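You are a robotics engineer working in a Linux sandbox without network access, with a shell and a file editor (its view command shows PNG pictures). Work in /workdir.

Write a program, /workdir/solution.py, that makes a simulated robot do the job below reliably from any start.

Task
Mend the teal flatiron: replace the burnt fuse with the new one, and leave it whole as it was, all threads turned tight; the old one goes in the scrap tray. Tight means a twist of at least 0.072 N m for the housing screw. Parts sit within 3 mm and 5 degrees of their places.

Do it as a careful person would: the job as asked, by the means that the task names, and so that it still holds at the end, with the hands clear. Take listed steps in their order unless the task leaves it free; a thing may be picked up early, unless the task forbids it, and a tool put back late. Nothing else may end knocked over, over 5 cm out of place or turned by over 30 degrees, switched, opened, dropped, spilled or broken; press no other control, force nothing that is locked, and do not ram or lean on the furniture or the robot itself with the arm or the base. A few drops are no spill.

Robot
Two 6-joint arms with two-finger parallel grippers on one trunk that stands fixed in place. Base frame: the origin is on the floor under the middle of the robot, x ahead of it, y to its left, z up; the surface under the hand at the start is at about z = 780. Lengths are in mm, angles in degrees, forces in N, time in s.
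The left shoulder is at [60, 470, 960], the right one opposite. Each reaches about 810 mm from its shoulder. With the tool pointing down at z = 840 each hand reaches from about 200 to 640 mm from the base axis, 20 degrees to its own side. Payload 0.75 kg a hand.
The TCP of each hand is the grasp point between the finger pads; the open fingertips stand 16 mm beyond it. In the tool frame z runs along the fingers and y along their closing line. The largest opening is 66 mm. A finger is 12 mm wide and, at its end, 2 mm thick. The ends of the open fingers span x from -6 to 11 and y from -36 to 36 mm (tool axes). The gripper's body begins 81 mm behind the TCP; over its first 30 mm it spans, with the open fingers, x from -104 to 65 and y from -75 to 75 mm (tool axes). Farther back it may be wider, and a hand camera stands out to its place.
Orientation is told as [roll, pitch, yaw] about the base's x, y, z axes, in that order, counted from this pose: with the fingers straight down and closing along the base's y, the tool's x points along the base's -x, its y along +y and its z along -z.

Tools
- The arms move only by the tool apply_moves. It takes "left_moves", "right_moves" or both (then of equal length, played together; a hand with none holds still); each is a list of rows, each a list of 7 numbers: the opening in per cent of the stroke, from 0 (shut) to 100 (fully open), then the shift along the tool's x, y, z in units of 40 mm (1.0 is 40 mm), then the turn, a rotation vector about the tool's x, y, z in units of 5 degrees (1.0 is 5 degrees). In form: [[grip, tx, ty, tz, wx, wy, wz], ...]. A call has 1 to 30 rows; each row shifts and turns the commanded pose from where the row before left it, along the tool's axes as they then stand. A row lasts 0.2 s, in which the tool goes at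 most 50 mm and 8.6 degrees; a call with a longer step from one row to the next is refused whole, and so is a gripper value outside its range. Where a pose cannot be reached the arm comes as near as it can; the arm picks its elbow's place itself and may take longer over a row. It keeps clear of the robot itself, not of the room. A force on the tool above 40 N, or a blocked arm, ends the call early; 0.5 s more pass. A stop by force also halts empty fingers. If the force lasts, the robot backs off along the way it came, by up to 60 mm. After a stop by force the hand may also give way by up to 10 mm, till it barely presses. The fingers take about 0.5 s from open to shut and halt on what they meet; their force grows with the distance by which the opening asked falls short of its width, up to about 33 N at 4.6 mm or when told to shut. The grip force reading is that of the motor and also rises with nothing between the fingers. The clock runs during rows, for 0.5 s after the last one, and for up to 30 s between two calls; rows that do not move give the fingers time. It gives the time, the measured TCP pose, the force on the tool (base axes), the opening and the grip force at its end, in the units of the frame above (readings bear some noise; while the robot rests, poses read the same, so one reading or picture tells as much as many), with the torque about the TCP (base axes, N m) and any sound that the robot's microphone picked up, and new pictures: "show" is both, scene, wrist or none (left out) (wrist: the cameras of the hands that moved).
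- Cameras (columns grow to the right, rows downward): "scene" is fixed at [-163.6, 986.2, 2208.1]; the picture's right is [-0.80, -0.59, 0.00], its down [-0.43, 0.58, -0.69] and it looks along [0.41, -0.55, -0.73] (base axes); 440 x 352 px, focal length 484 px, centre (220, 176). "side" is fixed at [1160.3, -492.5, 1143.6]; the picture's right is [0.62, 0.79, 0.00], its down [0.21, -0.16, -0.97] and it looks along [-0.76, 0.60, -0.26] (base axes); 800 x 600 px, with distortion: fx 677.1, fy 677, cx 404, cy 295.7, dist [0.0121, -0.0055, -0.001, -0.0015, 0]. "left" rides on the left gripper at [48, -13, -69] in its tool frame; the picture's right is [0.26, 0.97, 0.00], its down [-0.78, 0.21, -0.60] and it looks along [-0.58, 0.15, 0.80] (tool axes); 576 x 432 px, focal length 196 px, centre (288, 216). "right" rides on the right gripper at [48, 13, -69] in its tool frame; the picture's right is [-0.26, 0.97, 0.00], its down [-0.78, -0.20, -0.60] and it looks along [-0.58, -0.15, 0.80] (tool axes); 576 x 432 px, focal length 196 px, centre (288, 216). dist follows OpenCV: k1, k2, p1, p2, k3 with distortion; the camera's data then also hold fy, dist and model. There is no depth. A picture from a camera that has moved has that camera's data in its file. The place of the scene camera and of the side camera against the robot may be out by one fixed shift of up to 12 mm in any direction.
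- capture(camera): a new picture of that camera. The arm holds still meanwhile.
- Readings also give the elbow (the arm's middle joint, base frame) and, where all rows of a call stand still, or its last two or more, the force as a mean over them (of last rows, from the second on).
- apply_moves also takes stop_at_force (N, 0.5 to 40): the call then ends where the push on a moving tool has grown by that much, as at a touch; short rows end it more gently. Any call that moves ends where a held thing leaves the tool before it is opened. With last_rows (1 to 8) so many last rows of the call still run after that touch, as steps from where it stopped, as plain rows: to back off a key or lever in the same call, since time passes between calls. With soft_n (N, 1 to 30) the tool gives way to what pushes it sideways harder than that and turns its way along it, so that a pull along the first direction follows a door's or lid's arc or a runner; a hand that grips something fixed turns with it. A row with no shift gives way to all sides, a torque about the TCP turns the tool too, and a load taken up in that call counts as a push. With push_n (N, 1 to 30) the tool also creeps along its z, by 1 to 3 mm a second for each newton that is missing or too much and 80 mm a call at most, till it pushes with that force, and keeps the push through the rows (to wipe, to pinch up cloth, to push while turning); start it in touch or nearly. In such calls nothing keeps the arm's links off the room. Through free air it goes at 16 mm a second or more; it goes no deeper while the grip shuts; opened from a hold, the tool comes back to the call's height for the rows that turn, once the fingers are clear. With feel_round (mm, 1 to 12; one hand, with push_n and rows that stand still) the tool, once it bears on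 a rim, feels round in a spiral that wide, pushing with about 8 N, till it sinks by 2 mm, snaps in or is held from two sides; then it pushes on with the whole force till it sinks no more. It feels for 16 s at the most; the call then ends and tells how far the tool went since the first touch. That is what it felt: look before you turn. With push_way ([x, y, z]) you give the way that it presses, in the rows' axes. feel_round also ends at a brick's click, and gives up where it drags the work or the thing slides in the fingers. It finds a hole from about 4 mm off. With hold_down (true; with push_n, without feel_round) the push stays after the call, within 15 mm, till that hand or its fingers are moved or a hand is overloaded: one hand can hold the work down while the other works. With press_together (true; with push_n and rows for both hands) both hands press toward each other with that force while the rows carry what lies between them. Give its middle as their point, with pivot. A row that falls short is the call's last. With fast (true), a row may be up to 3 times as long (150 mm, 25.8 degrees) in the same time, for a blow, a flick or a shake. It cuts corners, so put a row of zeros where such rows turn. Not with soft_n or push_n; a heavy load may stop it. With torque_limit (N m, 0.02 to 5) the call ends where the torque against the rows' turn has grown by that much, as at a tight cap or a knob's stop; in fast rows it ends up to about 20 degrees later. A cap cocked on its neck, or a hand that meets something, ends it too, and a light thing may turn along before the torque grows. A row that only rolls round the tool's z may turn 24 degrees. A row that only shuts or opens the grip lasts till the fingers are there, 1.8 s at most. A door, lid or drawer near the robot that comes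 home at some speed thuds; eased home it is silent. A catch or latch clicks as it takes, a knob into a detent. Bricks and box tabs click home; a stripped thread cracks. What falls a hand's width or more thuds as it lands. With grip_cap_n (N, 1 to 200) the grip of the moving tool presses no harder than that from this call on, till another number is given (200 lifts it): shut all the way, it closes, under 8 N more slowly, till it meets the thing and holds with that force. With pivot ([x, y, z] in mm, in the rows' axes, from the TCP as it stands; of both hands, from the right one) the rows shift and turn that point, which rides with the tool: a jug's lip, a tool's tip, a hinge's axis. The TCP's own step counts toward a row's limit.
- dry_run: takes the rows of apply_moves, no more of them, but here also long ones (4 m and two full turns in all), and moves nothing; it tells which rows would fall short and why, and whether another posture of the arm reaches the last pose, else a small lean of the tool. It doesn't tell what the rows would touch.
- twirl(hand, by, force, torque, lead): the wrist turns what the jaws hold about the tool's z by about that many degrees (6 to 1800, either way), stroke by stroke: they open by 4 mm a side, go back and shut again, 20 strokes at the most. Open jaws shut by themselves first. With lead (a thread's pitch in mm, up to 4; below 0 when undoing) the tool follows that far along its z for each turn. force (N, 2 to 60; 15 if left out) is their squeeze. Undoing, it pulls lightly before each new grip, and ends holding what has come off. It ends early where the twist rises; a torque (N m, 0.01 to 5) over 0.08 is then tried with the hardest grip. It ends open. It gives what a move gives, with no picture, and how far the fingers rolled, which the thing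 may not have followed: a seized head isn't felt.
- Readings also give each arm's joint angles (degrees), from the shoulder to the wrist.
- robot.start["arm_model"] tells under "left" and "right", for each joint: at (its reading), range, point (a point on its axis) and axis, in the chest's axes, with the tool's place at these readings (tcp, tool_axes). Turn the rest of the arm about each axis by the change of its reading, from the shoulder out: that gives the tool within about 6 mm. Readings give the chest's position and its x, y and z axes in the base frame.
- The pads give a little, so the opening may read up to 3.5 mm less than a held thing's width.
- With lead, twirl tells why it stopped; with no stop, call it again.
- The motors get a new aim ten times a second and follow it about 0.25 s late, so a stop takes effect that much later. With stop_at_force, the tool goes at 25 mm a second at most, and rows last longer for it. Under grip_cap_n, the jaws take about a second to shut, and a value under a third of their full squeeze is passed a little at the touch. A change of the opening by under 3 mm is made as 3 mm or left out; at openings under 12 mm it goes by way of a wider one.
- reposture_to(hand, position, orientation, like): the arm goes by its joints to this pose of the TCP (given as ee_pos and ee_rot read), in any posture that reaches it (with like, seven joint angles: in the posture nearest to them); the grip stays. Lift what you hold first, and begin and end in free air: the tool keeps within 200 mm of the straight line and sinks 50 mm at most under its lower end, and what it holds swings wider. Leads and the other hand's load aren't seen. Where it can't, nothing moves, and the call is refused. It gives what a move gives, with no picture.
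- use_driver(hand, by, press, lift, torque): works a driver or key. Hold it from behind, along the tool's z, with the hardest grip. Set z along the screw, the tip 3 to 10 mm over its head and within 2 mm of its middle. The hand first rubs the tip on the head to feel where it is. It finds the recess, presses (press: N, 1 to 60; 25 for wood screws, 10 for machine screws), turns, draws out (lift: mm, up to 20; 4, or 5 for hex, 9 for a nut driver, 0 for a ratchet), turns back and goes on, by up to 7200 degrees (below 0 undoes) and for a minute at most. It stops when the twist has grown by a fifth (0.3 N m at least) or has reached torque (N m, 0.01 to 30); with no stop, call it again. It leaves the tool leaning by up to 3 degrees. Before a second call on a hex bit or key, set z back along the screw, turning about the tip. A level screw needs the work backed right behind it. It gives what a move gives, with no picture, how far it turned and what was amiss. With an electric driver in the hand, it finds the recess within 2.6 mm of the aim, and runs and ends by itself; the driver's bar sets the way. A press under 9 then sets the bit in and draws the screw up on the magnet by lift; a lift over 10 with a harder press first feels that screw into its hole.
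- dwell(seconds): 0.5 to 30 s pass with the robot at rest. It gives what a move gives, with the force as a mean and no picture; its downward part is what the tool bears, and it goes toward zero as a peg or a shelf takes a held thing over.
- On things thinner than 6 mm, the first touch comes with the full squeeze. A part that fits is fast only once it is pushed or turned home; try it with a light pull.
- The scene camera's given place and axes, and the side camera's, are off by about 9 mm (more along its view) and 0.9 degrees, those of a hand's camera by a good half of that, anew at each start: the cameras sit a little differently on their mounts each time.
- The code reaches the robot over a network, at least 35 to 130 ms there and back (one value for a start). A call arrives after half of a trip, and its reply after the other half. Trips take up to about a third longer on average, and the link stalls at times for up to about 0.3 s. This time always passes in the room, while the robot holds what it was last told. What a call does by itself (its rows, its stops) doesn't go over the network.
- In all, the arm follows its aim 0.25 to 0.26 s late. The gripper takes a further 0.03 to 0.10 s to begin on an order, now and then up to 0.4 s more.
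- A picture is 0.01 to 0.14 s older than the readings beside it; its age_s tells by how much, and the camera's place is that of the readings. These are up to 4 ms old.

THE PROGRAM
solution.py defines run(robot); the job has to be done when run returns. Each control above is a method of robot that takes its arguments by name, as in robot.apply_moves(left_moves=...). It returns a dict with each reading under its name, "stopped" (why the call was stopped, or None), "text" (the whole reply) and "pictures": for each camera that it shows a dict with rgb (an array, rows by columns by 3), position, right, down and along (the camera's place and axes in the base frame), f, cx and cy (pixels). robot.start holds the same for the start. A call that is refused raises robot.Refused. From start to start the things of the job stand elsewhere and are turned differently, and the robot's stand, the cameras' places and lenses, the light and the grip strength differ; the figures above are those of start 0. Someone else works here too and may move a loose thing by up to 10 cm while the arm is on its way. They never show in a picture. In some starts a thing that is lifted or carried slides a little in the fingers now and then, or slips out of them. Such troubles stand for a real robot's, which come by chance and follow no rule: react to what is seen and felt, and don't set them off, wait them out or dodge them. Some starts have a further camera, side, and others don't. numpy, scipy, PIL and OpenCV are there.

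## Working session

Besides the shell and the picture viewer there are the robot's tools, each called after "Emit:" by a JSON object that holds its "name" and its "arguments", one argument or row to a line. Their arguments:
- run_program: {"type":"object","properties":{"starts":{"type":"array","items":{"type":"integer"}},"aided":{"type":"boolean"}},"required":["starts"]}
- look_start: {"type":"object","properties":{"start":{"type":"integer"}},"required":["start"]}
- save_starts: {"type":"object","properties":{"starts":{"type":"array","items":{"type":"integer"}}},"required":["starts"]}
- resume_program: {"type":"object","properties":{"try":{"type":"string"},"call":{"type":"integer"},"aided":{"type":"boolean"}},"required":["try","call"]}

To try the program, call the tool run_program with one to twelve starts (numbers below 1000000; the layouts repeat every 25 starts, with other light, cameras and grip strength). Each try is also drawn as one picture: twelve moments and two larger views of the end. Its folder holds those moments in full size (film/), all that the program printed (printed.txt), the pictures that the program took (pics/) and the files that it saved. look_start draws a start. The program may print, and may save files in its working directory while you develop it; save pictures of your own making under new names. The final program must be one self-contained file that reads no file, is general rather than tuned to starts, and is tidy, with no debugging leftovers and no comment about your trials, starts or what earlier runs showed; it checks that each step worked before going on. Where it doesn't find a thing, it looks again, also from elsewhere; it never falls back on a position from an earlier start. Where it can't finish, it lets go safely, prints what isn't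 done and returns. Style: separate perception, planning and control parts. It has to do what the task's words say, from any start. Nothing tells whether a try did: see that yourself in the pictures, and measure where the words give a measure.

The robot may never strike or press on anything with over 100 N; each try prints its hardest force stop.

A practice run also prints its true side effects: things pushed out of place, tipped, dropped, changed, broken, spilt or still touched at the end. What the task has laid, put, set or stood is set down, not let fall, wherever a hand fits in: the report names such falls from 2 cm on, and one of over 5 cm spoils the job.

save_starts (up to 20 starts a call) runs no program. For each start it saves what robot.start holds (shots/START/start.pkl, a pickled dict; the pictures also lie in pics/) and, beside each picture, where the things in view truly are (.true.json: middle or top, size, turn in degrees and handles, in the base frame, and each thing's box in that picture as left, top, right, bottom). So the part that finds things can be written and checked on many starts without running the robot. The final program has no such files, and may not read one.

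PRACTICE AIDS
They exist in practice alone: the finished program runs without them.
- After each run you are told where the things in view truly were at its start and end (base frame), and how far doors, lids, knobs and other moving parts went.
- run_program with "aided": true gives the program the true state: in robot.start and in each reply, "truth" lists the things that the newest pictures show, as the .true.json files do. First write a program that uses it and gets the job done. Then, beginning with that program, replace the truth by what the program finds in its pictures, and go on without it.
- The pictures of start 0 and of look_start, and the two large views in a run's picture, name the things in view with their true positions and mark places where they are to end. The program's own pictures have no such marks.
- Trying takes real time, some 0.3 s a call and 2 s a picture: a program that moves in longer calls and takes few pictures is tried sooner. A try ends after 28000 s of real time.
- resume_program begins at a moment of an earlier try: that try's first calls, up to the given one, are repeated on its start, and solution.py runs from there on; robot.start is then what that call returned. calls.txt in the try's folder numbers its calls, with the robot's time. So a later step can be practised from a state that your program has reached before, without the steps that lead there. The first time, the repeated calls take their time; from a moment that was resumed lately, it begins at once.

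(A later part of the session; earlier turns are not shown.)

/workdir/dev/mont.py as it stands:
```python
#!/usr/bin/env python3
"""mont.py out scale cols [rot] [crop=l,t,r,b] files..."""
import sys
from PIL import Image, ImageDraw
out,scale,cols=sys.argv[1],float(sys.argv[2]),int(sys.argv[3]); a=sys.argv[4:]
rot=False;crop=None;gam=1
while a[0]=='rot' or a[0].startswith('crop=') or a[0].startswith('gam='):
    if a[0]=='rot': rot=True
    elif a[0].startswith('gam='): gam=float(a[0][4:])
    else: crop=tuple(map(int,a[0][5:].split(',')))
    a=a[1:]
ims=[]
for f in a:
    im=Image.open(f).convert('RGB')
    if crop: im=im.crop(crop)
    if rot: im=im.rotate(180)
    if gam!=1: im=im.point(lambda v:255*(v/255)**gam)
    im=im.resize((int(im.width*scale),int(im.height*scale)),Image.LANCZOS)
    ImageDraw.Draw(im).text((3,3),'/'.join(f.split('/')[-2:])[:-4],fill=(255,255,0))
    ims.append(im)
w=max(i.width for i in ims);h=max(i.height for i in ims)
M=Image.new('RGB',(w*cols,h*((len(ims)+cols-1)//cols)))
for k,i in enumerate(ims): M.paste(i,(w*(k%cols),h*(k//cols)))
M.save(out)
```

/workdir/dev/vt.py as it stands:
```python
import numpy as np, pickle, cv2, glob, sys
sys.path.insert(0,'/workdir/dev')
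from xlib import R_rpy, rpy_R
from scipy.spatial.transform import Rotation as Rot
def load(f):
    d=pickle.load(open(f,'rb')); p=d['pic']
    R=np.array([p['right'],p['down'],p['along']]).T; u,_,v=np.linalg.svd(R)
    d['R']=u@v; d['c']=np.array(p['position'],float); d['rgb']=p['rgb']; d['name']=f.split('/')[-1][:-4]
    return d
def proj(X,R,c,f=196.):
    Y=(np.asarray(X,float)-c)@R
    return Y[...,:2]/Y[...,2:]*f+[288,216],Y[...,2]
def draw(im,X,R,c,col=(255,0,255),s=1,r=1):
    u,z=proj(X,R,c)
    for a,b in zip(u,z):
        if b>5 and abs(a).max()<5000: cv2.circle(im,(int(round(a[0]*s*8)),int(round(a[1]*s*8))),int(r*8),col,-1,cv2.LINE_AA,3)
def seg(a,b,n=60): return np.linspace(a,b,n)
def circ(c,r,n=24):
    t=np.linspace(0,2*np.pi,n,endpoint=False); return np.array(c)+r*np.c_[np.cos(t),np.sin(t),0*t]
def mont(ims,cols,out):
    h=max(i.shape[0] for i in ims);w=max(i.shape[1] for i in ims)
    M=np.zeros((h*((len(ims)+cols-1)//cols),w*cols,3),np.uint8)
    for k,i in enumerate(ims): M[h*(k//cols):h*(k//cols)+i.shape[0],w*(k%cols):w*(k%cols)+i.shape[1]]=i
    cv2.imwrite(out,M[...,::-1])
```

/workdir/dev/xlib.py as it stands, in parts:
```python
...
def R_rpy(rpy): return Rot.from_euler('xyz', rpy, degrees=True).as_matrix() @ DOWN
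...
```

```bash
cd /workdir; mkdir -p src
python3 - <<'EOF'
import pickle,numpy as np
np.set_printoptions(precision=2,suppress=True,linewidth=200)
import sys; sys.path.insert(0,'dev')
from xlib import R_rpy
for s in range(0,25,3):
    d=pickle.load(open(f'shots/{s}/start.pkl','rb'))
    for side in('left','right'):
        m=d['arm_model'][side];P=np.array(m['point']); p=d['pictures'][side]; R=R_rpy(d[side+'_ee_rot'])
        print(s,side,P[1],np.round([np.linalg.norm(P[3]-P[1]),np.linalg.norm(P[5]-P[3]),np.linalg.norm(m['tcp']-P[5])],2),np.round(np.degrees(np.arcsin((P[3]-P[1])[2]/np.linalg.norm(P[3]-P[1])))+m['at'][1],2),(p['position']-d[side+'_ee_pos'])@R,p['along']@R,p['f'],p['cx'],p['cy'],d[side+'_finger_gap'])
EOF
cat > src/a_geometry.py <<'EOF'
import numpy as np
import cv2
from scipy.spatial.transform import Rotation

UP = np.array([0.0, 0.0, 1.0])
TOOL_DOWN = np.diag([-1.0, 1.0, -1.0])


def unit(v):
    return v / (np.linalg.norm(v, axis=-1, keepdims=True) + 1e-12)


def turn(vector):
    """Rotation matrix of a rotation vector given in degrees."""
    return cv2.Rodrigues(np.radians(np.asarray(vector, float)))[0]


def turn_of(matrix):
    """Rotation vector, in degrees, of a rotation matrix."""
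    return Rotation.from_matrix(matrix[:3, :3]).as_rotvec(degrees=True)


def frame(position=(0, 0, 0), rotation=None):
    pose = np.eye(4)
    pose[:3, 3] = position
    if rotation is not None:
        pose[:3, :3] = rotation
    return pose


def inverse(pose):
    return frame(-pose[:3, :3].T @ pose[:3, 3], pose[:3, :3].T)


def apply(pose, points):
    return np.asarray(points, float) @ pose[:3, :3].T + pose[:3, 3]


def shifted(pose, shift):
    return frame(shift) @ pose


def raised(pose, height):
    return shifted(pose, (0, 0, height))


def blend(a, b, share):
    """The pose that lies the given share of the way from a to b."""
    return frame(a[:3, 3] + share * (b[:3, 3] - a[:3, 3]),
                 a[:3, :3] @ turn(share * turn_of(a[:3, :3].T @ b[:3, :3])))


def offset(a, b):
    """Shift (mm) and turn (degrees) that lead from pose a to pose b, in base axes."""
    return np.r_[b[:3, 3] - a[:3, 3], turn_of(b[:3, :3] @ a[:3, :3].T)]


def heading(pose):
    return float(np.degrees(np.arctan2(pose[1, 0], pose[0, 0])))


def wrap(angle, period=360.0):
    return (angle + period / 2) % period - period / 2


def pose_of_reading(position, roll_pitch_yaw):
    return frame(position, Rotation.from_euler("xyz", roll_pitch_yaw, degrees=True).as_matrix() @ TOOL_DOWN)


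class Chain:
    """Kinematics of one arm. Joints in degrees: swing, shoulder, elbow, twist, wrist, roll."""

    USED = [0, 1, 3, 4, 5, 6]
    FLANGE = np.array([[0.0, 0.0, 1.0], [0.0, 1.0, 0.0], [-1.0, 0.0, 0.0]])

    def __init__(self, model, chest):
        points = np.array(model["point"]) + chest
        mirror = np.sign(model["axis"][0][2])
        self.signs = np.array([mirror, 1, 1, mirror, 1, mirror])
        self.shoulder = points[1]
        self.upper = np.linalg.norm(points[3] - points[1])
        self.fore = np.linalg.norm(points[5] - points[3])
        self.hand = np.linalg.norm(np.array(model["tcp"]) + chest - points[5])
        self.crank = 90 - model["at"][1] - np.degrees(np.arcsin((points[3] - points[1])[2] / self.upper))
        limits = np.sort(np.array(model["range"])[self.USED] * self.signs[:, None], axis=1)
        self.low, self.high = limits[:, 0], limits[:, 1]

    def joints_of(self, angles):
        return np.array(angles)[self.USED] * self.signs

    def forward(self, q, jacobian=False):
        """Tool pose, and if wanted its motion (mm, degrees) for one degree of each joint."""
        swing = turn([0, 0, q[0]])
        elbow = self.shoulder + swing @ turn([0, q[1] + self.crank, 0])[:, 2] * self.upper
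        fore = swing @ turn([0, q[1] + q[2] - 90, 0])
        wrist = elbow + fore[:, 0] * self.fore
        hand = fore @ turn([q[3], 0, 0]) @ turn([0, q[4], 0])
        pose = frame(wrist + hand[:, 0] * self.hand, hand @ turn([q[5], 0, 0]) @ self.FLANGE)
        if not jacobian:
            return pose
        axes = np.array([UP, swing[:, 1], swing[:, 1], fore[:, 0], hand[:, 1], hand[:, 0]])
        arms = pose[:3, 3] - np.array([self.shoulder, self.shoulder, elbow, wrist, wrist, wrist])
        return pose, np.vstack([np.radians(np.cross(axes, arms)).T, axes.T])

    def stretch(self, pose):
        """Distance of the wrist from the shoulder when the tool has this pose."""
        return np.linalg.norm(pose[:3, 3] - pose[:3, 2] * self.hand - self.shoulder)

    def solve(self, pose):
        """Elbow-up joints for a pose; the arm is fully stretched if the pose is too far."""
        wrist = pose[:3, 3] - pose[:3, 2] * self.hand - self.shoulder
        span = np.linalg.norm(wrist)
        bend = np.arccos(np.clip((span ** 2 - self.upper ** 2 - self.fore ** 2) / (2 * self.upper * self.fore), -1, 1))
        rise = np.arcsin(wrist[2] / span) + np.arctan2(self.fore * np.sin(bend), self.upper + self.fore * np.cos(bend))
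        q = np.array([np.degrees(np.arctan2(wrist[1], wrist[0])), 90 - np.degrees(rise) - self.crank,
                      np.degrees(bend) + self.crank, 0, 0, 0])
        rest = (turn([0, 0, q[0]]) @ turn([0, q[1] + q[2] - 90, 0])).T @ pose[:3, :3] @ self.FLANGE.T
        q[3:] = np.degrees([np.arctan2(rest[1, 0], -rest[2, 0]), np.arccos(np.clip(rest[0, 0], -1, 1)),
                            np.arctan2(rest[0, 1], rest[0, 2])])
        return q
EOF
cat > dev/e5.py <<'EOF'
import pickle
def rows_to(a,b,n,grip=100.):
    out=[];prev=a
    for i in range(1,n+1):
        cur=blend(a,b,i/n); d=inverse(prev)@cur; prev=cur
        out.append([grip]+[float(x) for x in np.r_[d[:3,3]/40,turn_of(d)/5]])
    return out
def run(robot):
    log=[]; rng=np.random.default_rng(int(robot.start['left_ee_pos'][0]*10))
    C={s:Chain(robot.start['arm_model'][s],np.array([0,0,960.])) for s in('left','right')}
    cmd={s:pose_of_reading(robot.start[s+'_ee_pos'],robot.start[s+'_ee_rot']) for s in C}
    for k in range(50):
        tgt={}
        for s,sg in(('left',1),('right',-1)):
            while True:
                yaw=rng.uniform(-60,60)-sg*30
                T=pose_of_reading([rng.uniform(250,560),sg*rng.uniform(130,420),rng.uniform(965,1040)],[rng.uniform(-22,22),rng.uniform(-22,22),yaw])
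                if k%2 and k>1:
                    T=frame(cmd[s][:3,3]+rng.normal(0,25,3),turn(rng.normal(0,4,3))@cmd[s][:3,:3])
                    if T[2,3]<955 or T[0,3]>570 or sg*T[1,3]<120: continue
                if C[s].stretch(T)<(602 if k%4>1 else 570) and (k%4!=2 or C[s].stretch(T)>575) and max(C[s].stretch(blend(cmd[s],T,x)) for x in np.linspace(0,1,9))<603: break
            tgt[s]=T
        n=int(max(max(np.linalg.norm(offset(cmd[s],tgt[s])[:3])/25,np.linalg.norm(offset(cmd[s],tgt[s])[3:])/6) for s in C))+2
        n=min(n,28)
        o=robot.apply_moves(**{s+'_moves':rows_to(cmd[s],tgt[s],n)+[[100.,0,0,0,0,0,0]]*2 for s in C})
        for s in C:
            log.append((s,C[s].solve(tgt[s]),C[s].solve(blend(cmd[s],tgt[s],.8)),C[s].solve(cmd[s]),{a:b for a,b in o.items() if a not in('pictures','text')}))
            cmd[s]=tgt[s]
        if o['stopped']: print(k,o['stopped'])
    pickle.dump((robot.start['arm_model'],log),open('log.pkl','wb'))
EOF
cat src/a_geometry.py dev/e5.py > solution.py; python3 - <<'EOF'
import pickle
exec(open('/workdir/src/a_geometry.py').read())
d=pickle.load(open('/workdir/shots/3/start.pkl','rb'))
for s in('left','right'):
    C=Chain(d['arm_model'][s],np.array([0,0,960.])); q=C.joints_of(d['arm_model'][s]['at']); T=pose_of_reading(d[s+'_ee_pos'],d[s+'_ee_rot'])
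    print(offset(C.forward(q),T).round(2),(C.solve(T)-q).round(2)); q=q+[3,4,5,20,-7,30]; print((C.solve(C.forward(q))-q).round(5))
EOF
```

```text
0 left [ 60. 470.   0.] [305.8 300.  199.7] 78.77 [ 47.9 -12.8 -70.3] [-0.6  0.2  0.8] 196.0 288.0 216.0 66.0
0 right [  60. -470.    0.] [305.9 299.9 199.8] 78.78 [ 47.7  12.6 -68.8] [-0.6 -0.2  0.8] 196.0 288.0 216.0 66.0
3 left [ 60. 470.   0.] [305.9 299.9 199.7] 78.77 [ 48.  -12.9 -70.1] [-0.6  0.2  0.8] 196.0 288.0 216.0 66.1
3 right [  60. -470.    0.] [305.9 299.9 199.7] 78.77 [ 48.1  12.1 -69.1] [-0.6 -0.2  0.8] 196.0 288.0 216.0 66.1
6 left [ 60. 470.   0.] [305.9 300.  199.7] 78.78 [ 47.4 -12.4 -70.5] [-0.6  0.2  0.8] 196.0 288.0 216.0 66.0
6 right [  60. -470.    0.] [305.8 300.  199.8] 78.78 [ 47.5  12.8 -69.1] [-0.6 -0.2  0.8] 196.0 288.0 216.0 66.0
9 left [ 60. 470.   0.] [305.9 300.  199.7] 78.77 [ 47.8 -12.  -70.2] [-0.6  0.2  0.8] 196.0 288.0 216.0 66.0
9 right [  60. -470.    0.] [305.9 299.9 199.7] 78.76 [ 47.7  12.9 -69.1] [-0.6 -0.2  0.8] 196.0 288.0 216.0 66.0
12 left [ 60. 470.   0.] [305.8 300.1 199.8] 78.78 [ 48.2 -12.6 -70.1] [-0.6  0.2  0.8] 196.0 288.0 216.0 65.9
12 right [  60. -470.    0.] [305.9 300.  199.8] 78.78 [ 47.6  12.6 -69.5] [-0.6 -0.2  0.8] 196.0 288.0 216.0 65.9
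15 left [ 60. 470.   0.] [305.9 300.1 199.8] 78.78 [ 47.3 -12.6 -70.4] [-0.6  0.2  0.8] 196.0 288.0 216.0 66.0
15 right [  60. -470.    0.] [305.9 300.  199.8] 78.77 [ 48.   12.7 -69. ] [-0.6 -0.2  0.8] 196.0 288.0 216.0 66.0
18 left [ 60. 470.   0.] [305.8 300.  199.7] 78.77 [ 47.5 -12.5 -70.5] [-0.6  0.2  0.8] 196.0 288.0 216.0 66.0
18 right [  60. -470.    0.] [305.8 300.  199.7] 78.77 [ 47.5  12.9 -69.1] [-0.6 -0.2  0.8] 196.0 288.0 216.0 66.0
21 left [ 60. 470.   0.] [305.8 300.  199.7] 78.77 [ 47.4 -12.7 -69.9] [-0.6  0.2  0.8] 196.0 288.0 216.0 65.9
21 right [  60. -470.    0.] [305.9 300.  199.7] 78.76 [ 47.6  12.3 -69.2] [-0.6 -0.2  0.8] 196.0 288.0 216.0 65.9
24 left [ 60. 470.   0.] [305.8 300.  199.8] 78.78 [ 47.4 -12.  -70.3] [-0.6  0.2  0.8] 196.0 288.0 216.0 66.0
24 right [  60. -470.    0.] [305.8 300.  199.7] 78.78 [ 47.4  12.7 -69.1] [-0.6 -0.2  0.8] 196.0 288.0 216.0 66.0
[ 0.04  0.06  0.13  0.04 -0.07  0.03] [-0.03 -0.01 -0.01  0.08  0.01 -0.05]
[ 0. -0.  0. -0.  0.  0.]
[ 0.2   0.34  0.   -0.04 -0.09  0.01] [ 0.05  0.06 -0.09 -0.1   0.    0.06]
[-0.  0. -0. -0.  0.  0.]
```

Emit:
{"name": "run_program", "arguments": {
  "starts": [5,8,19,22]
}}

```text
start 5: the program ran to its end; ended at 128 s after 50 calls; force stops 0; side effects: none; picture: runs/007_start5/film.png
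truly, at the start (base frame, mm): black skirt middle [355.0, 133.0, 818.0], turned 90.0 degrees; teal housing middle [354.0, 132.0, 874.0], turned 90.0 degrees; new fuse middle [461.0, -13.0, 800.0], turned -53.0 degrees; housing screw middle [355.0, 214.0, 850.0], turned 90.0 degrees; red steam needle middle [355.0, 187.0, 841.0], turned 90.0 degrees; white heel rest middle [355.0, 16.0, 856.0], turned 90.0 degrees; scrap top [415.0, -190.0, 797.0], turned -90.0 degrees; cross screwdriver middle [300.0, -150.0, 808.0], turned -90.0 degrees; scrap tray middle [415.0, -190.0, 804.0], turned -90.0 degrees; grey soleplate middle [355.0, 118.0, 822.0], turned 90.0 degrees; iron job board middle [415.0, 120.0, 791.0], turned -90.0 degrees
truly, at the end (base frame, mm): black skirt middle [355.0, 133.0, 818.0], turned 90.0 degrees; teal housing middle [354.0, 132.0, 874.0], turned 90.0 degrees; new fuse middle [461.0, -13.0, 800.0], turned -53.0 degrees; housing screw middle [355.0, 214.0, 850.0], turned 90.0 degrees; red steam needle middle [355.0, 187.0, 841.0], turned 90.0 degrees; white heel rest middle [355.0, 16.0, 856.0], turned 90.0 degrees; scrap top [415.0, -190.0, 797.0], turned -90.0 degrees; scrap tray middle [415.0, -190.0, 804.0], turned -90.0 degrees; iron leaflet middle [695.0, 400.0, 913.0], turned -90.0 degrees; cross screwdriver middle [300.0, -150.0, 808.0], turned -90.0 degrees; iron job board middle [415.0, 120.0, 791.0], turned -90.0 degrees; grey soleplate middle [355.0, 118.0, 822.0], turned 90.0 degrees; iron soleplate middle [763.0, -235.0, 815.0], turned 147.0 degrees; iron heel cover middle [792.0, -143.0, 813.0], turned -112.0 degrees; plastic cup middle [580.0, 720.0, 830.0], turned -90.0 degrees; black rag middle [726.0, -525.0, 799.0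], its own corners [[712.0, -360.0, 785.0], [636.0, -675.0, 785.0], [756.0, -674.0, 785.0], [829.0, -382.0, 809.0]], 56% lying open
truly, parts that move: pliers handle turns from 0 (shut) to 32 (open) degrees: -0 at the start, -0 to -0 on the way, -0 at the end; large fibre router front antenna turns from 4 (shut) to 95 (open) degrees: 4.4 at the start, 4.4 to 4.4 on the way, 4.4 at the end; bit case lid turns from 0 (shut) to 165 (open) degrees: -0 at the start, -0 to -0 on the way, -0 at the end

start 8: the program ran to its end; ended at 133 s after 50 calls; force stops 0; side effects: none; picture: runs/007_start8/film.png
truly, at the start (base frame, mm): black skirt middle [505.0, 133.0, 818.0], turned 90.0 degrees; teal housing middle [504.0, 132.0, 874.0], turned 90.0 degrees; new fuse middle [417.0, 10.0, 799.0], turned -168.0 degrees; red steam needle middle [505.0, 187.0, 841.0], turned 90.0 degrees; white heel rest middle [505.0, 16.0, 856.0], turned 90.0 degrees; scrap top [553.0, -156.0, 797.0], turned -23.0 degrees; cross screwdriver middle [450.0, -150.0, 808.0], turned -90.0 degrees; scrap tray middle [553.0, -156.0, 804.0], turned -23.0 degrees; grey soleplate middle [505.0, 118.0, 822.0], turned 90.0 degrees; iron job board middle [565.0, 120.0, 791.0], turned -90.0 degrees
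truly, at the end (base frame, mm): black skirt middle [505.0, 133.0, 818.0], turned 90.0 degrees; teal housing middle [504.0, 132.0, 874.0], turned 90.0 degrees; new fuse middle [417.0, 10.0, 799.0], turned -168.0 degrees; red steam needle middle [505.0, 187.0, 841.0], turned 90.0 degrees; white heel rest middle [505.0, 16.0, 856.0], turned 90.0 degrees; scrap top [553.0, -156.0, 797.0], turned -23.0 degrees; scrap tray middle [553.0, -156.0, 804.0], turned -23.0 degrees; cross screwdriver middle [450.0, -150.0, 808.0], turned -90.0 degrees; grey soleplate middle [505.0, 118.0, 822.0], turned 90.0 degrees; iron job board middle [565.0, 120.0, 791.0], turned -90.0 degrees

start 19: the program ran to its end; ended at 136 s after 50 calls; force stops 0; side effects: none; picture: runs/007_start19/film.png
truly, at the start (base frame, mm): black skirt middle [505.0, 133.0, 818.0], turned 90.0 degrees; teal housing middle [504.0, 132.0, 874.0], turned 90.0 degrees; new fuse middle [534.0, -113.0, 800.0], turned 113.0 degrees; housing screw middle [505.0, 214.0, 850.0], turned 90.0 degrees; red steam needle middle [505.0, 187.0, 841.0], turned 90.0 degrees; white heel rest middle [505.0, 16.0, 856.0], turned 90.0 degrees; scrap top [565.0, -190.0, 797.0], turned -90.0 degrees; cross screwdriver middle [450.0, -150.0, 808.0], turned -90.0 degrees; grey soleplate middle [505.0, 118.0, 822.0], turned 90.0 degrees; iron job board middle [565.0, 120.0, 791.0], turned -90.0 degrees; scrap tray middle [565.0, -190.0, 804.0], turned -90.0 degrees
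truly, at the end (base frame, mm): black skirt middle [505.0, 133.0, 818.0], turned 90.0 degrees; teal housing middle [504.0, 132.0, 874.0], turned 90.0 degrees; new fuse middle [534.0, -113.0, 800.0], turned 113.0 degrees; housing screw middle [505.0, 214.0, 850.0], turned 90.0 degrees; red steam needle middle [505.0, 187.0, 841.0], turned 90.0 degrees; white heel rest middle [505.0, 16.0, 856.0], turned 90.0 degrees; scrap top [565.0, -190.0, 797.0], turned -90.0 degrees; cross screwdriver middle [450.0, -150.0, 808.0], turned -90.0 degrees; grey soleplate middle [505.0, 118.0, 822.0], turned 90.0 degrees; iron job board middle [565.0, 120.0, 791.0], turned -90.0 degrees; scrap tray middle [565.0, -190.0, 804.0], turned -90.0 degrees

start 22: the program ran to its end; ended at 137 s after 50 calls; force stops 0; side effects: none; picture: runs/007_start22/film.png
truly, at the start (base frame, mm): black skirt middle [505.0, 183.0, 818.0], turned 90.0 degrees; teal housing middle [504.0, 182.0, 874.0], turned 90.0 degrees; new fuse middle [413.0, 108.0, 799.0], turned -14.0 degrees; housing screw middle [505.0, 264.0, 850.0], turned 90.0 degrees; red steam needle middle [505.0, 237.0, 841.0], turned 90.0 degrees; white heel rest middle [505.0, 66.0, 856.0], turned 90.0 degrees; scrap top [565.0, -140.0, 797.0], turned -90.0 degrees; cross screwdriver middle [450.0, -100.0, 808.0], turned -90.0 degrees; scrap tray middle [565.0, -140.0, 804.0], turned -90.0 degrees; grey soleplate middle [505.0, 168.0, 822.0], turned 90.0 degrees; iron job board middle [565.0, 170.0, 791.0], turned -90.0 degrees
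truly, at the end (base frame, mm): black skirt middle [505.0, 183.0, 818.0], turned 90.0 degrees; teal housing middle [504.0, 182.0, 874.0], turned 90.0 degrees; new fuse middle [413.0, 108.0, 799.0], turned -14.0 degrees; housing screw middle [505.0, 264.0, 850.0], turned 90.0 degrees; red steam needle middle [505.0, 237.0, 841.0], turned 90.0 degrees; white heel rest middle [505.0, 66.0, 856.0], turned 90.0 degrees; scrap top [565.0, -140.0, 797.0], turned -90.0 degrees; grey soleplate middle [505.0, 168.0, 822.0], turned 90.0 degrees; iron job board middle [565.0, 170.0, 791.0], turned -90.0 degrees; cross screwdriver middle [450.0, -100.0, 808.0], turned -90.0 degrees; scrap tray middle [565.0, -140.0, 804.0], turned -90.0 degrees; iron leaflet middle [845.0, 450.0, 913.0], turned -90.0 degrees
```

```bash
cd /workdir; cat > dev/an6.py <<'EOF'
import pickle,sys
exec(open('/workdir/src/a_geometry.py').read())
np.set_printoptions(precision=2,suppress=True,linewidth=200)
for st in (5,8,19,22):
    m,log=pickle.load(open(f'runs/007_start{st}/log.pkl','rb'))
    for side in('left','right'):
        C=Chain(m[side],np.array([0,0,960.])); A=[]
        for s,q,q8,q0,o in log:
            if s!=side: continue
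            T=pose_of_reading(o[s+'_ee_pos'],o[s+'_ee_rot']); qm=C.joints_of(o[s+'_joint angles'])
            P,J=C.forward(qm,True)
            A.append((q-qm,q-q8,J[2]/np.radians(1)/500,qm,C.stretch(T),q-q0))
        E,Dq,G,Q,S,Dall=map(np.array,zip(*A))
        txt=''
        for j in range(6):
            for sg in(1,-1):
                k=(Dq[:,j]*sg>(.5 if j!=1 else .6))&(Dall[:,j]*sg>2.5)
                txt+=' %5.2f~%.2f'%(E[k,j].mean(),E[k,j].std())
            txt+=' |'
        print(st,side[0],txt)
        if st==8 and side=='left':
            for j in (1,2):
              for sg in(1,-1):
                k=np.nonzero((Dq[:,j]*sg>.6)&(Dall[:,j]*sg>2.5))[0]; k=k[np.argsort(G[k,j])]
                print('   j',j,sg,'g',G[k,j]);print('        e',E[k,j])
EOF
python3 dev/an6.py
```

```text
5 l   2.66~1.62  2.94~1.83 |  1.36~2.21 -1.37~1.72 | -1.71~2.03 -3.97~3.64 | -1.05~1.63 -1.87~1.32 |  3.44~2.20  2.31~1.50 |  3.28~2.67  3.11~2.22 |
5 r   0.78~0.39  0.51~0.51 | -0.82~2.67 -2.74~1.20 |  1.40~1.68  1.66~4.54 | -0.92~0.37 -1.23~0.71 | -0.33~2.52  0.13~1.72 |  0.75~0.79  0.29~1.22 |
8 l   0.01~0.17 -0.28~0.23 |  0.39~0.63 -1.59~0.49 |  0.47~0.37  0.25~1.30 |  0.49~0.24  0.30~0.21 | -0.13~0.77 -0.34~0.29 |  0.09~0.34 -0.30~0.28 |
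   j 1 1 g [-1.13 -1.09 -1.07 -1.06 -1.04 -1.04 -1.02 -1.02 -1.01 -1.01 -1.   -0.97 -0.96 -0.94 -0.7  -0.62]
        e [-0.68  0.95  0.12 -0.11  0.55 -0.7  -0.69  0.74  0.43  0.87  0.29  1.18  0.33  1.12  1.01  0.88]
   j 1 -1 g [-1.09 -1.08 -1.   -0.96 -0.95 -0.93 -0.93 -0.89 -0.89 -0.88 -0.88 -0.86 -0.84 -0.84 -0.79 -0.76 -0.76 -0.74 -0.7  -0.69 -0.68 -0.64 -0.63 -0.62 -0.57]
        e [-1.71 -2.52 -2.56 -2.02 -2.27 -2.08 -2.26 -1.59 -1.6  -1.89 -1.68 -1.61 -1.25 -1.63 -1.28 -1.36 -1.54 -1.82 -1.05 -0.98 -1.17 -1.03 -0.76 -0.98 -1.05]
   j 2 1 g [-0.72 -0.7  -0.65 -0.64 -0.63 -0.62 -0.62 -0.62 -0.62 -0.59 -0.59 -0.57 -0.57 -0.56 -0.55 -0.53 -0.52 -0.52 -0.52 -0.51 -0.5  -0.5  -0.48 -0.42]
        e [ 0.89  0.76  0.16  0.43 -0.05  0.64  0.09  0.27  1.08  0.34  0.38  0.17  0.66  0.32  1.27  1.05  0.31  0.49  0.8   0.02  0.82  0.61  0.44 -0.17]
   j 2 -1 g [-0.7  -0.7  -0.64 -0.59 -0.59 -0.57 -0.56 -0.53 -0.53 -0.53 -0.53 -0.52 -0.52 -0.51 -0.51 -0.47 -0.46]
        e [-0.33 -0.51  2.09 -1.37  3.19  0.02  1.34  1.97 -0.68 -0.02  0.46  2.03 -0.45 -0.9  -0.09  0.16 -1.6 ]
8 r   0.20~0.15  0.13~0.22 |  0.28~0.46 -1.18~0.57 |  0.47~0.44 -0.11~0.92 | -0.40~0.25 -0.47~0.32 | -0.07~0.55 -0.61~0.33 |  0.20~0.29 -0.05~0.18 |
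19 l   0.04~0.12 -0.12~0.09 |  0.46~0.39 -1.43~0.42 |  0.24~0.23 -0.11~0.69 |  0.41~0.29  0.10~0.23 |  0.02~0.40 -0.17~0.20 |  0.07~0.23 -0.32~0.20 |
19 r   0.33~0.06 -0.02~0.11 |  0.09~0.45 -1.60~0.48 |  0.59~0.38  0.17~0.72 | -0.27~0.26 -0.50~0.32 | -0.15~0.45 -0.31~0.34 |  0.19~0.16 -0.19~0.15 |
22 l   0.04~0.13 -0.32~0.31 |  0.38~0.32 -1.47~0.66 |  0.26~0.43 -0.27~0.56 |  0.42~0.29  0.10~0.23 |  0.32~0.41 -0.29~0.26 | -0.03~0.21 -0.50~0.36 |
22 r   0.35~0.15  0.09~0.22 |  0.77~0.56 -1.27~0.51 |  0.22~0.36 -0.54~0.94 | -0.49~0.19 -0.63~0.31 |  0.37~0.50  0.01~0.24 |  0.51~0.36  0.21~0.30 |
```

```bash
cd /workdir; cat > dev/an7.py <<'EOF'
import pickle,sys
exec(open('/workdir/src/a_geometry.py').read())
np.set_printoptions(precision=2,suppress=True,linewidth=200)
m,log=pickle.load(open('runs/005_start5/log.pkl','rb'))
C=Chain(m['left'],np.array([0,0,960.])); A=[]
for side,tag,p,R,o in log:
    T=pose_of_reading(o['left_ee_pos'],o['left_ee_rot']); qm=C.solve(T); qc=C.solve(frame(p,R)); P,J=C.forward(qm,True)
    tau=J[:3].T@np.array(o['left_force'])/np.radians(1)/1000+J[3:].T@np.array(o['left_ft_torque'])
    A.append((qc-qm,tau))
E,Tq=map(np.array,zip(*A))
for j in range(6):
    c=np.polyfit(E[:,j],Tq[:,j],1); print(j,c,'resid',(Tq[:,j]-np.polyval(c,E[:,j])).std().round(3),'std tau',Tq[:,j].std().round(3),'std e',E[:,j].std().round(2))
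EOF
python3 dev/an7.py
cat > dev/e6.py <<'EOF'
import pickle
np.set_printoptions(precision=2,suppress=True,linewidth=200)
def rows_to(a,b,n,grip=0.):
    out=[];prev=a
    for i in range(1,n+1):
        cur=blend(a,b,i/n); d=inverse(prev)@cur; prev=cur
        out.append([grip]+[float(x) for x in np.r_[d[:3,3]/40,turn_of(d)/5]])
    return out
def run(robot):
    C=Chain(robot.start['arm_model']['left'],np.array([0,0,960.])); st={'t':0}
    def rep(tag,o,cmd):
        T=pose_of_reading(o['left_ee_pos'],o['left_ee_rot'])
        print(tag,'dt %.1f'%(o['time_s']-st['t']),T[:3,3],'c-m',C.solve(cmd)-C.solve(T),'F',o['left_force'],o['stopped'] or ''); st['t']=o['time_s']; return T
    def rp(p,r=(0,0,0)):
        o=robot.reposture_to(hand='left',position=list(map(float,p)),orientation=list(map(float,r))); cmd=pose_of_reading(p,r); rep('rp',o,cmd); return cmd
    Z=[[0.,0,0,0,0,0,0]]
    def mv(cmd,d,n=2,tag='mv',**kw):
        new=shifted(cmd,d); o=robot.apply_moves(left_moves=rows_to(cmd,new,n)+(Z*2 if not kw else []),**kw); st['T']=rep(tag,o,new); st['o']=o; return new
    cmd=rp([480,330,950]); cmd=mv(cmd,[0,0,0]); cmd=rp([480,330,945]); cmd=rp([480,330,940]); cmd=rp([480,330,945]); cmd=rp([480,330,970]); cmd=mv(cmd,[0,0,0])
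    cmd=mv(cmd,[0,0,-150],8)
    for k in range(10): cmd=mv(cmd,[0,0,-8],tag='press%d'%k)
    cmd=mv(cmd,[0,0,110],8); 
    cmd=mv(cmd,[0,0,-80],8,'stop8',stop_at_force=8); print(st['o']['text'][:300])
    cmd=mv(st['T'],[0,0,0]); cmd=mv(cmd,[0,0,60],4); cmd=mv(cmd,[0,0,-30],4)
    cmd=rp([480,330,850]); cmd=mv(cmd,[0,0,-40],4)
    cmd=mv(cmd,[0,0,0],6,'push10',push_n=10); print([l for l in st['o']['text'].split('\n') if not l.startswith(('left_','right_','chest'))])
    cmd=mv(st['T'],[0,0,0]); cmd=mv(cmd,[0,0,60],4); cmd=mv(cmd,[0,0,-30],4)
EOF
cat src/a_geometry.py dev/e6.py > solution.py
```

```text
0 [-0.44 -0.01] resid 0.261 std tau 0.265 std e 0.11
1 [-0.36 -0.16] resid 0.477 std tau 0.561 std e 0.81
2 [-0.97  0.22] resid 0.717 std tau 0.743 std e 0.2
3 [-0.18  0.05] resid 0.1 std tau 0.104 std e 0.15
4 [-0.66 -0.09] resid 0.466 std tau 0.483 std e 0.19
5 [-0.03 -0.  ] resid 0.021 std tau 0.022 std e 0.19
```

Emit:
{"name": "run_program", "arguments": {
  "starts": [5]
}}

```text
start 5: the program ran to its end; ended at 45 s after 29 calls; force stops 2, the hardest at 49 N; side effects: none; picture: runs/008_start5/film.png
truly, at the start (base frame, mm): black skirt middle [355.0, 133.0, 818.0], turned 90.0 degrees; teal housing middle [354.0, 132.0, 874.0], turned 90.0 degrees; new fuse middle [461.0, -13.0, 800.0], turned -53.0 degrees; housing screw middle [355.0, 214.0, 850.0], turned 90.0 degrees; red steam needle middle [355.0, 187.0, 841.0], turned 90.0 degrees; white heel rest middle [355.0, 16.0, 856.0], turned 90.0 degrees; scrap top [415.0, -190.0, 797.0], turned -90.0 degrees; cross screwdriver middle [300.0, -150.0, 808.0], turned -90.0 degrees; scrap tray middle [415.0, -190.0, 804.0], turned -90.0 degrees; grey soleplate middle [355.0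, 118.0, 822.0], turned 90.0 degrees; iron job board middle [415.0, 120.0, 791.0], turned -90.0 degrees
truly, at the end (base frame, mm): black skirt middle [355.0, 133.0, 818.0], turned 90.0 degrees; teal housing middle [355.0, 132.0, 874.0], turned 90.0 degrees; new fuse middle [461.0, -13.0, 800.0], turned -54.0 degrees; housing screw middle [355.0, 214.0, 850.0], turned 90.0 degrees; red steam needle middle [355.0, 187.0, 841.0], turned 90.0 degrees; white heel rest middle [355.0, 16.0, 856.0], turned 90.0 degrees; scrap top [415.0, -190.0, 797.0], turned -90.0 degrees; iron leaflet middle [695.0, 400.0, 913.0], turned -90.0 degrees; iron job board middle [415.0, 120.0, 791.0], turned -90.0 degrees; cross screwdriver middle [300.0, -150.0, 808.0], turned -90.0 degrees; grey soleplate middle [355.0, 118.0, 822.0], turned 90.0 degrees; scrap tray middle [415.0, -190.0, 804.0], turned -90.0 degrees; large fibre router front antenna middle [864.0, 271.0, 838.0], turned to 4.4 degrees (shut 4.0, open 95.0); plastic cup middle [580.0, 720.0, 830.0], turned -90.0 degrees; measuring jug middle [760.0, 680.0, 852.0], turned 110.0 degrees
truly, parts that move: large fibre router front antenna turns from 4 (shut) to 95 (open) degrees: 4.4 at the start, 4.4 to 4.4 on the way, 4.4 at the end
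09.1] c-m [ 0.08  1.56  0.26 -0.04 -1.4   0.1 ] F [-11.2, 3.9, 31.7] 
press3 dt 1.1 [481.3 329.  809.8] c-m [ 0.14  2.72  0.19 -0.2  -2.12  0.16] F [-1.0, 0.8, -0.1] stopped in row 3 (left hand): the force on the tool passed its limit at 49 N (the readings are from after the stop); the commanded pose is now the measured one
press4 dt 1.4 [482.  328.8 809.4] c-m [ 0.12  3.65  0.29 -0.16 -2.93  0.12] F [-5.2, 2.5, 9.1] 
press5 dt 1.4 [482.4 328.7 809.2] c-m [ 0.13  4.61  0.38 -0.2  -3.89  0.15] F [-12.2, 4.2, 23.0] 
press6 dt 1.4 [482.6 328.5 809.8] c-m [ 0.18  5.76  0.32 -0.28 -4.79  0.25] F [-0.9, 0.6, 5.2] stopped in row 4 (left hand): the force on the tool passed its limit at 45 N (the readings are from after the stop); the commanded pose is now the measured one
press7 dt 1.3 [484.  328.  809.6] c-m [ 0.2   6.76  0.33 -0.33 -5.38  0.29] F [-4.3, 2.3, 11.9] 
press8 dt 1.4 [485.4 327.6 809.5] c-m [ 0.2   7.79  0.29 -0.37 -5.97  0.22] F [-9.2, 3.6, 23.6] 
press9 dt 1.4 [488.  326.4 809.6] c-m [ 0.22  8.88  0.17 -0.33 -6.08  0.21] F [-11.5, 3.0, 33.0] 
mv dt 2.6 [478.3 330.  883.1] c-m [ 0.18  3.12  1.95 -0.28 -5.26  0.11] F [-0.6, 0.1, -2.2] 
stop8 dt 3.8 [485.4 327.8 822.2] c-m [ 0.12  6.32  0.79 -0.19 -5.06  0.02] F [0.6, -0.8, 0.9] 
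time_s: 30.4
left_ee_pos: [485.4, 327.8, 822.2]
left_ee_rot: [-0.5, -2.0, -0.2]
left_force: [0.6, -0.8, 0.9]
left_ft_torque: [0.07, 0.12, -0.03]
left_finger_gap: 0.0
left_finger_force: 0.1
left_joint angles: [18.6, 28.7, 0.0, 96.5, -0.2, 52.8, 18.5]
left_elbow: [246.0, 407.9, 1195.2]
right_ee_pos: [
mv dt 1.4 [485.1 327.9 821.7] c-m [ 0.   -0.01 -0.11 -0.    0.11  0.1 ] F [0.4, -0.6, 1.9] 
mv dt 1.8 [479.9 329.8 862.1] c-m [ 0.01 -2.13 -0.76 -0.08  0.55  0.16] F [-0.6, -0.4, -2.7] 
mv dt 1.8 [485.9 327.9 852.1] c-m [-0.03 -0.08  0.12 -0.   -0.04  0.07] F [1.3, -0.6, 1.6] 
rp dt 0.8 [480.2 329.5 848. ] c-m [ 0.12 -0.16 -0.17 -0.18  0.49  0.02] F [-0.2, 0.6, 1.2] 
mv dt 1.8 [479.9 330.1 809.5] c-m [ 0.01 -0.15  0.16 -0.04 -0.23 -0.17] F [-0.2, 0.0, 7.8] 
push10 dt 1.8 [480.1 330.2 809.4] c-m [ 0.   -0.14  0.11 -0.08 -0.1  -0.15] F [-1.9, 0.1, 15.5] 
['time_s: 39.8', "left joints allow a turn about the tool's z of: [190.0, -150.0]", 'stops so far: 2, the hardest at 49 N']
mv dt 1.4 [480.1 330.2 809.4] c-m [0. 0. 0. 0. 0. 0.] F [-1.2, -0.1, 11.6] 
mv dt 1.8 [473.8 332.6 848.3] c-m [-0.08 -2.48 -0.46  0.1   0.13 -0.04] F [-1.0, 0.5, -2.1] 
mv dt 1.8 [478.6 331.3 837.5] c-m [-0.07 -0.09 -0.28 -0.    0.05  0.03] F [1.8, -0.2, 1.4]
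```

```bash
cd /workdir; r=$(ls -d runs/* | tail -1); head -20 $r/printed.txt
```

```text
rp dt 1.4 [478.4 328.8 948.8] c-m [ 0.2  -0.12 -0.06  0.03 -0.23  0.29] F [0.6, -0.5, 2.3] 
mv dt 1.8 [478.6 330.  947.3] c-m [ 0.04 -0.15 -0.3   0.03  0.04  0.03] F [0.6, -0.3, 0.6] 
rp dt 0.8 [479.2 329.7 943.4] c-m [ 0.03 -0.14 -0.1   0.1  -0.04  0.  ] F [0.1, -1.1, 1.2] 
rp dt 0.8 [479.5 329.8 938.6] c-m [ 0.03 -0.27  0.13  0.03 -0.27  0.02] F [0.8, -0.4, 1.8] 
rp dt 0.8 [478.7 330.  938.3] c-m [ 0.02 -0.46 -0.63  0.07  0.58  0.01] F [-0.5, 0.2, -0.3] 
rp dt 0.9 [477.7 330.5 953.1] c-m [ 0.02 -1.6  -0.9   0.03  0.51  0.  ] F [-1.6, -0.1, -1.4] 
mv dt 1.4 [477.9 330.5 954.1] c-m [ 0.01 -1.59 -0.72  0.03  0.32 -0.01] F [-0.7, 0.7, -1.3] 
mv dt 2.6 [478.2 330.2 817.6] c-m [ 0.03 -0.21 -0.18  0.04 -0.02  0.01] F [0.3, -0.2, 1.8] 
press0 dt 1.3 [478.2 330.3 809.7] c-m [ 0.02 -0.2  -0.18  0.04 -0.03 -0.  ] F [0.5, 0.4, 6.0] 
press1 dt 1.4 [479.8 329.7 809.4] c-m [ 0.05  0.63  0.13  0.   -0.76  0.05] F [-4.9, 2.3, 17.8] 
press2 dt 1.4 [480.9 329.2 809.1] c-m [ 0.08  1.56  0.26 -0.04 -1.4   0.1 ] F [-11.2, 3.9, 31.7] 
press3 dt 1.1 [481.3 329.  809.8] c-m [ 0.14  2.72  0.19 -0.2  -2.12  0.16] F [-1.0, 0.8, -0.1] stopped in row 3 (left hand): the force on the tool passed its limit at 49 N (the readings are from after the stop); the commanded pose is now the measured one
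press4 dt 1.4 [482.  328.8 809.4] c-m [ 0.12  3.65  0.29 -0.16 -2.93  0.12] F [-5.2, 2.5, 9.1] 
press5 dt 1.4 [482.4 328.7 809.2] c-m [ 0.13  4.61  0.38 -0.2  -3.89  0.15] F [-12.2, 4.2, 23.0] 
press6 dt 1.4 [482.6 328.5 809.8] c-m [ 0.18  5.76  0.32 -0.28 -4.79  0.25] F [-0.9, 0.6, 5.2] stopped in row 4 (left hand): the force on the tool passed its limit at 45 N (the readings are from after the stop); the commanded pose is now the measured one
press7 dt 1.3 [484.  328.  809.6] c-m [ 0.2   6.76  0.33 -0.33 -5.38  0.29] F [-4.3, 2.3, 11.9] 
press8 dt 1.4 [485.4 327.6 809.5] c-m [ 0.2   7.79  0.29 -0.37 -5.97  0.22] F [-9.2, 3.6, 23.6] 
press9 dt 1.4 [488.  326.4 809.6] c-m [ 0.22  8.88  0.17 -0.33 -6.08  0.21] F [-11.5, 3.0, 33.0] 
mv dt 2.6 [478.3 330.  883.1] c-m [ 0.18  3.12  1.95 -0.28 -5.26  0.11] F [-0.6, 0.1, -2.2] 
stop8 dt 3.8 [485.4 327.8 822.2] c-m [ 0.12  6.32  0.79 -0.19 -5.06  0.02] F [0.6, -0.8, 0.9] 
```

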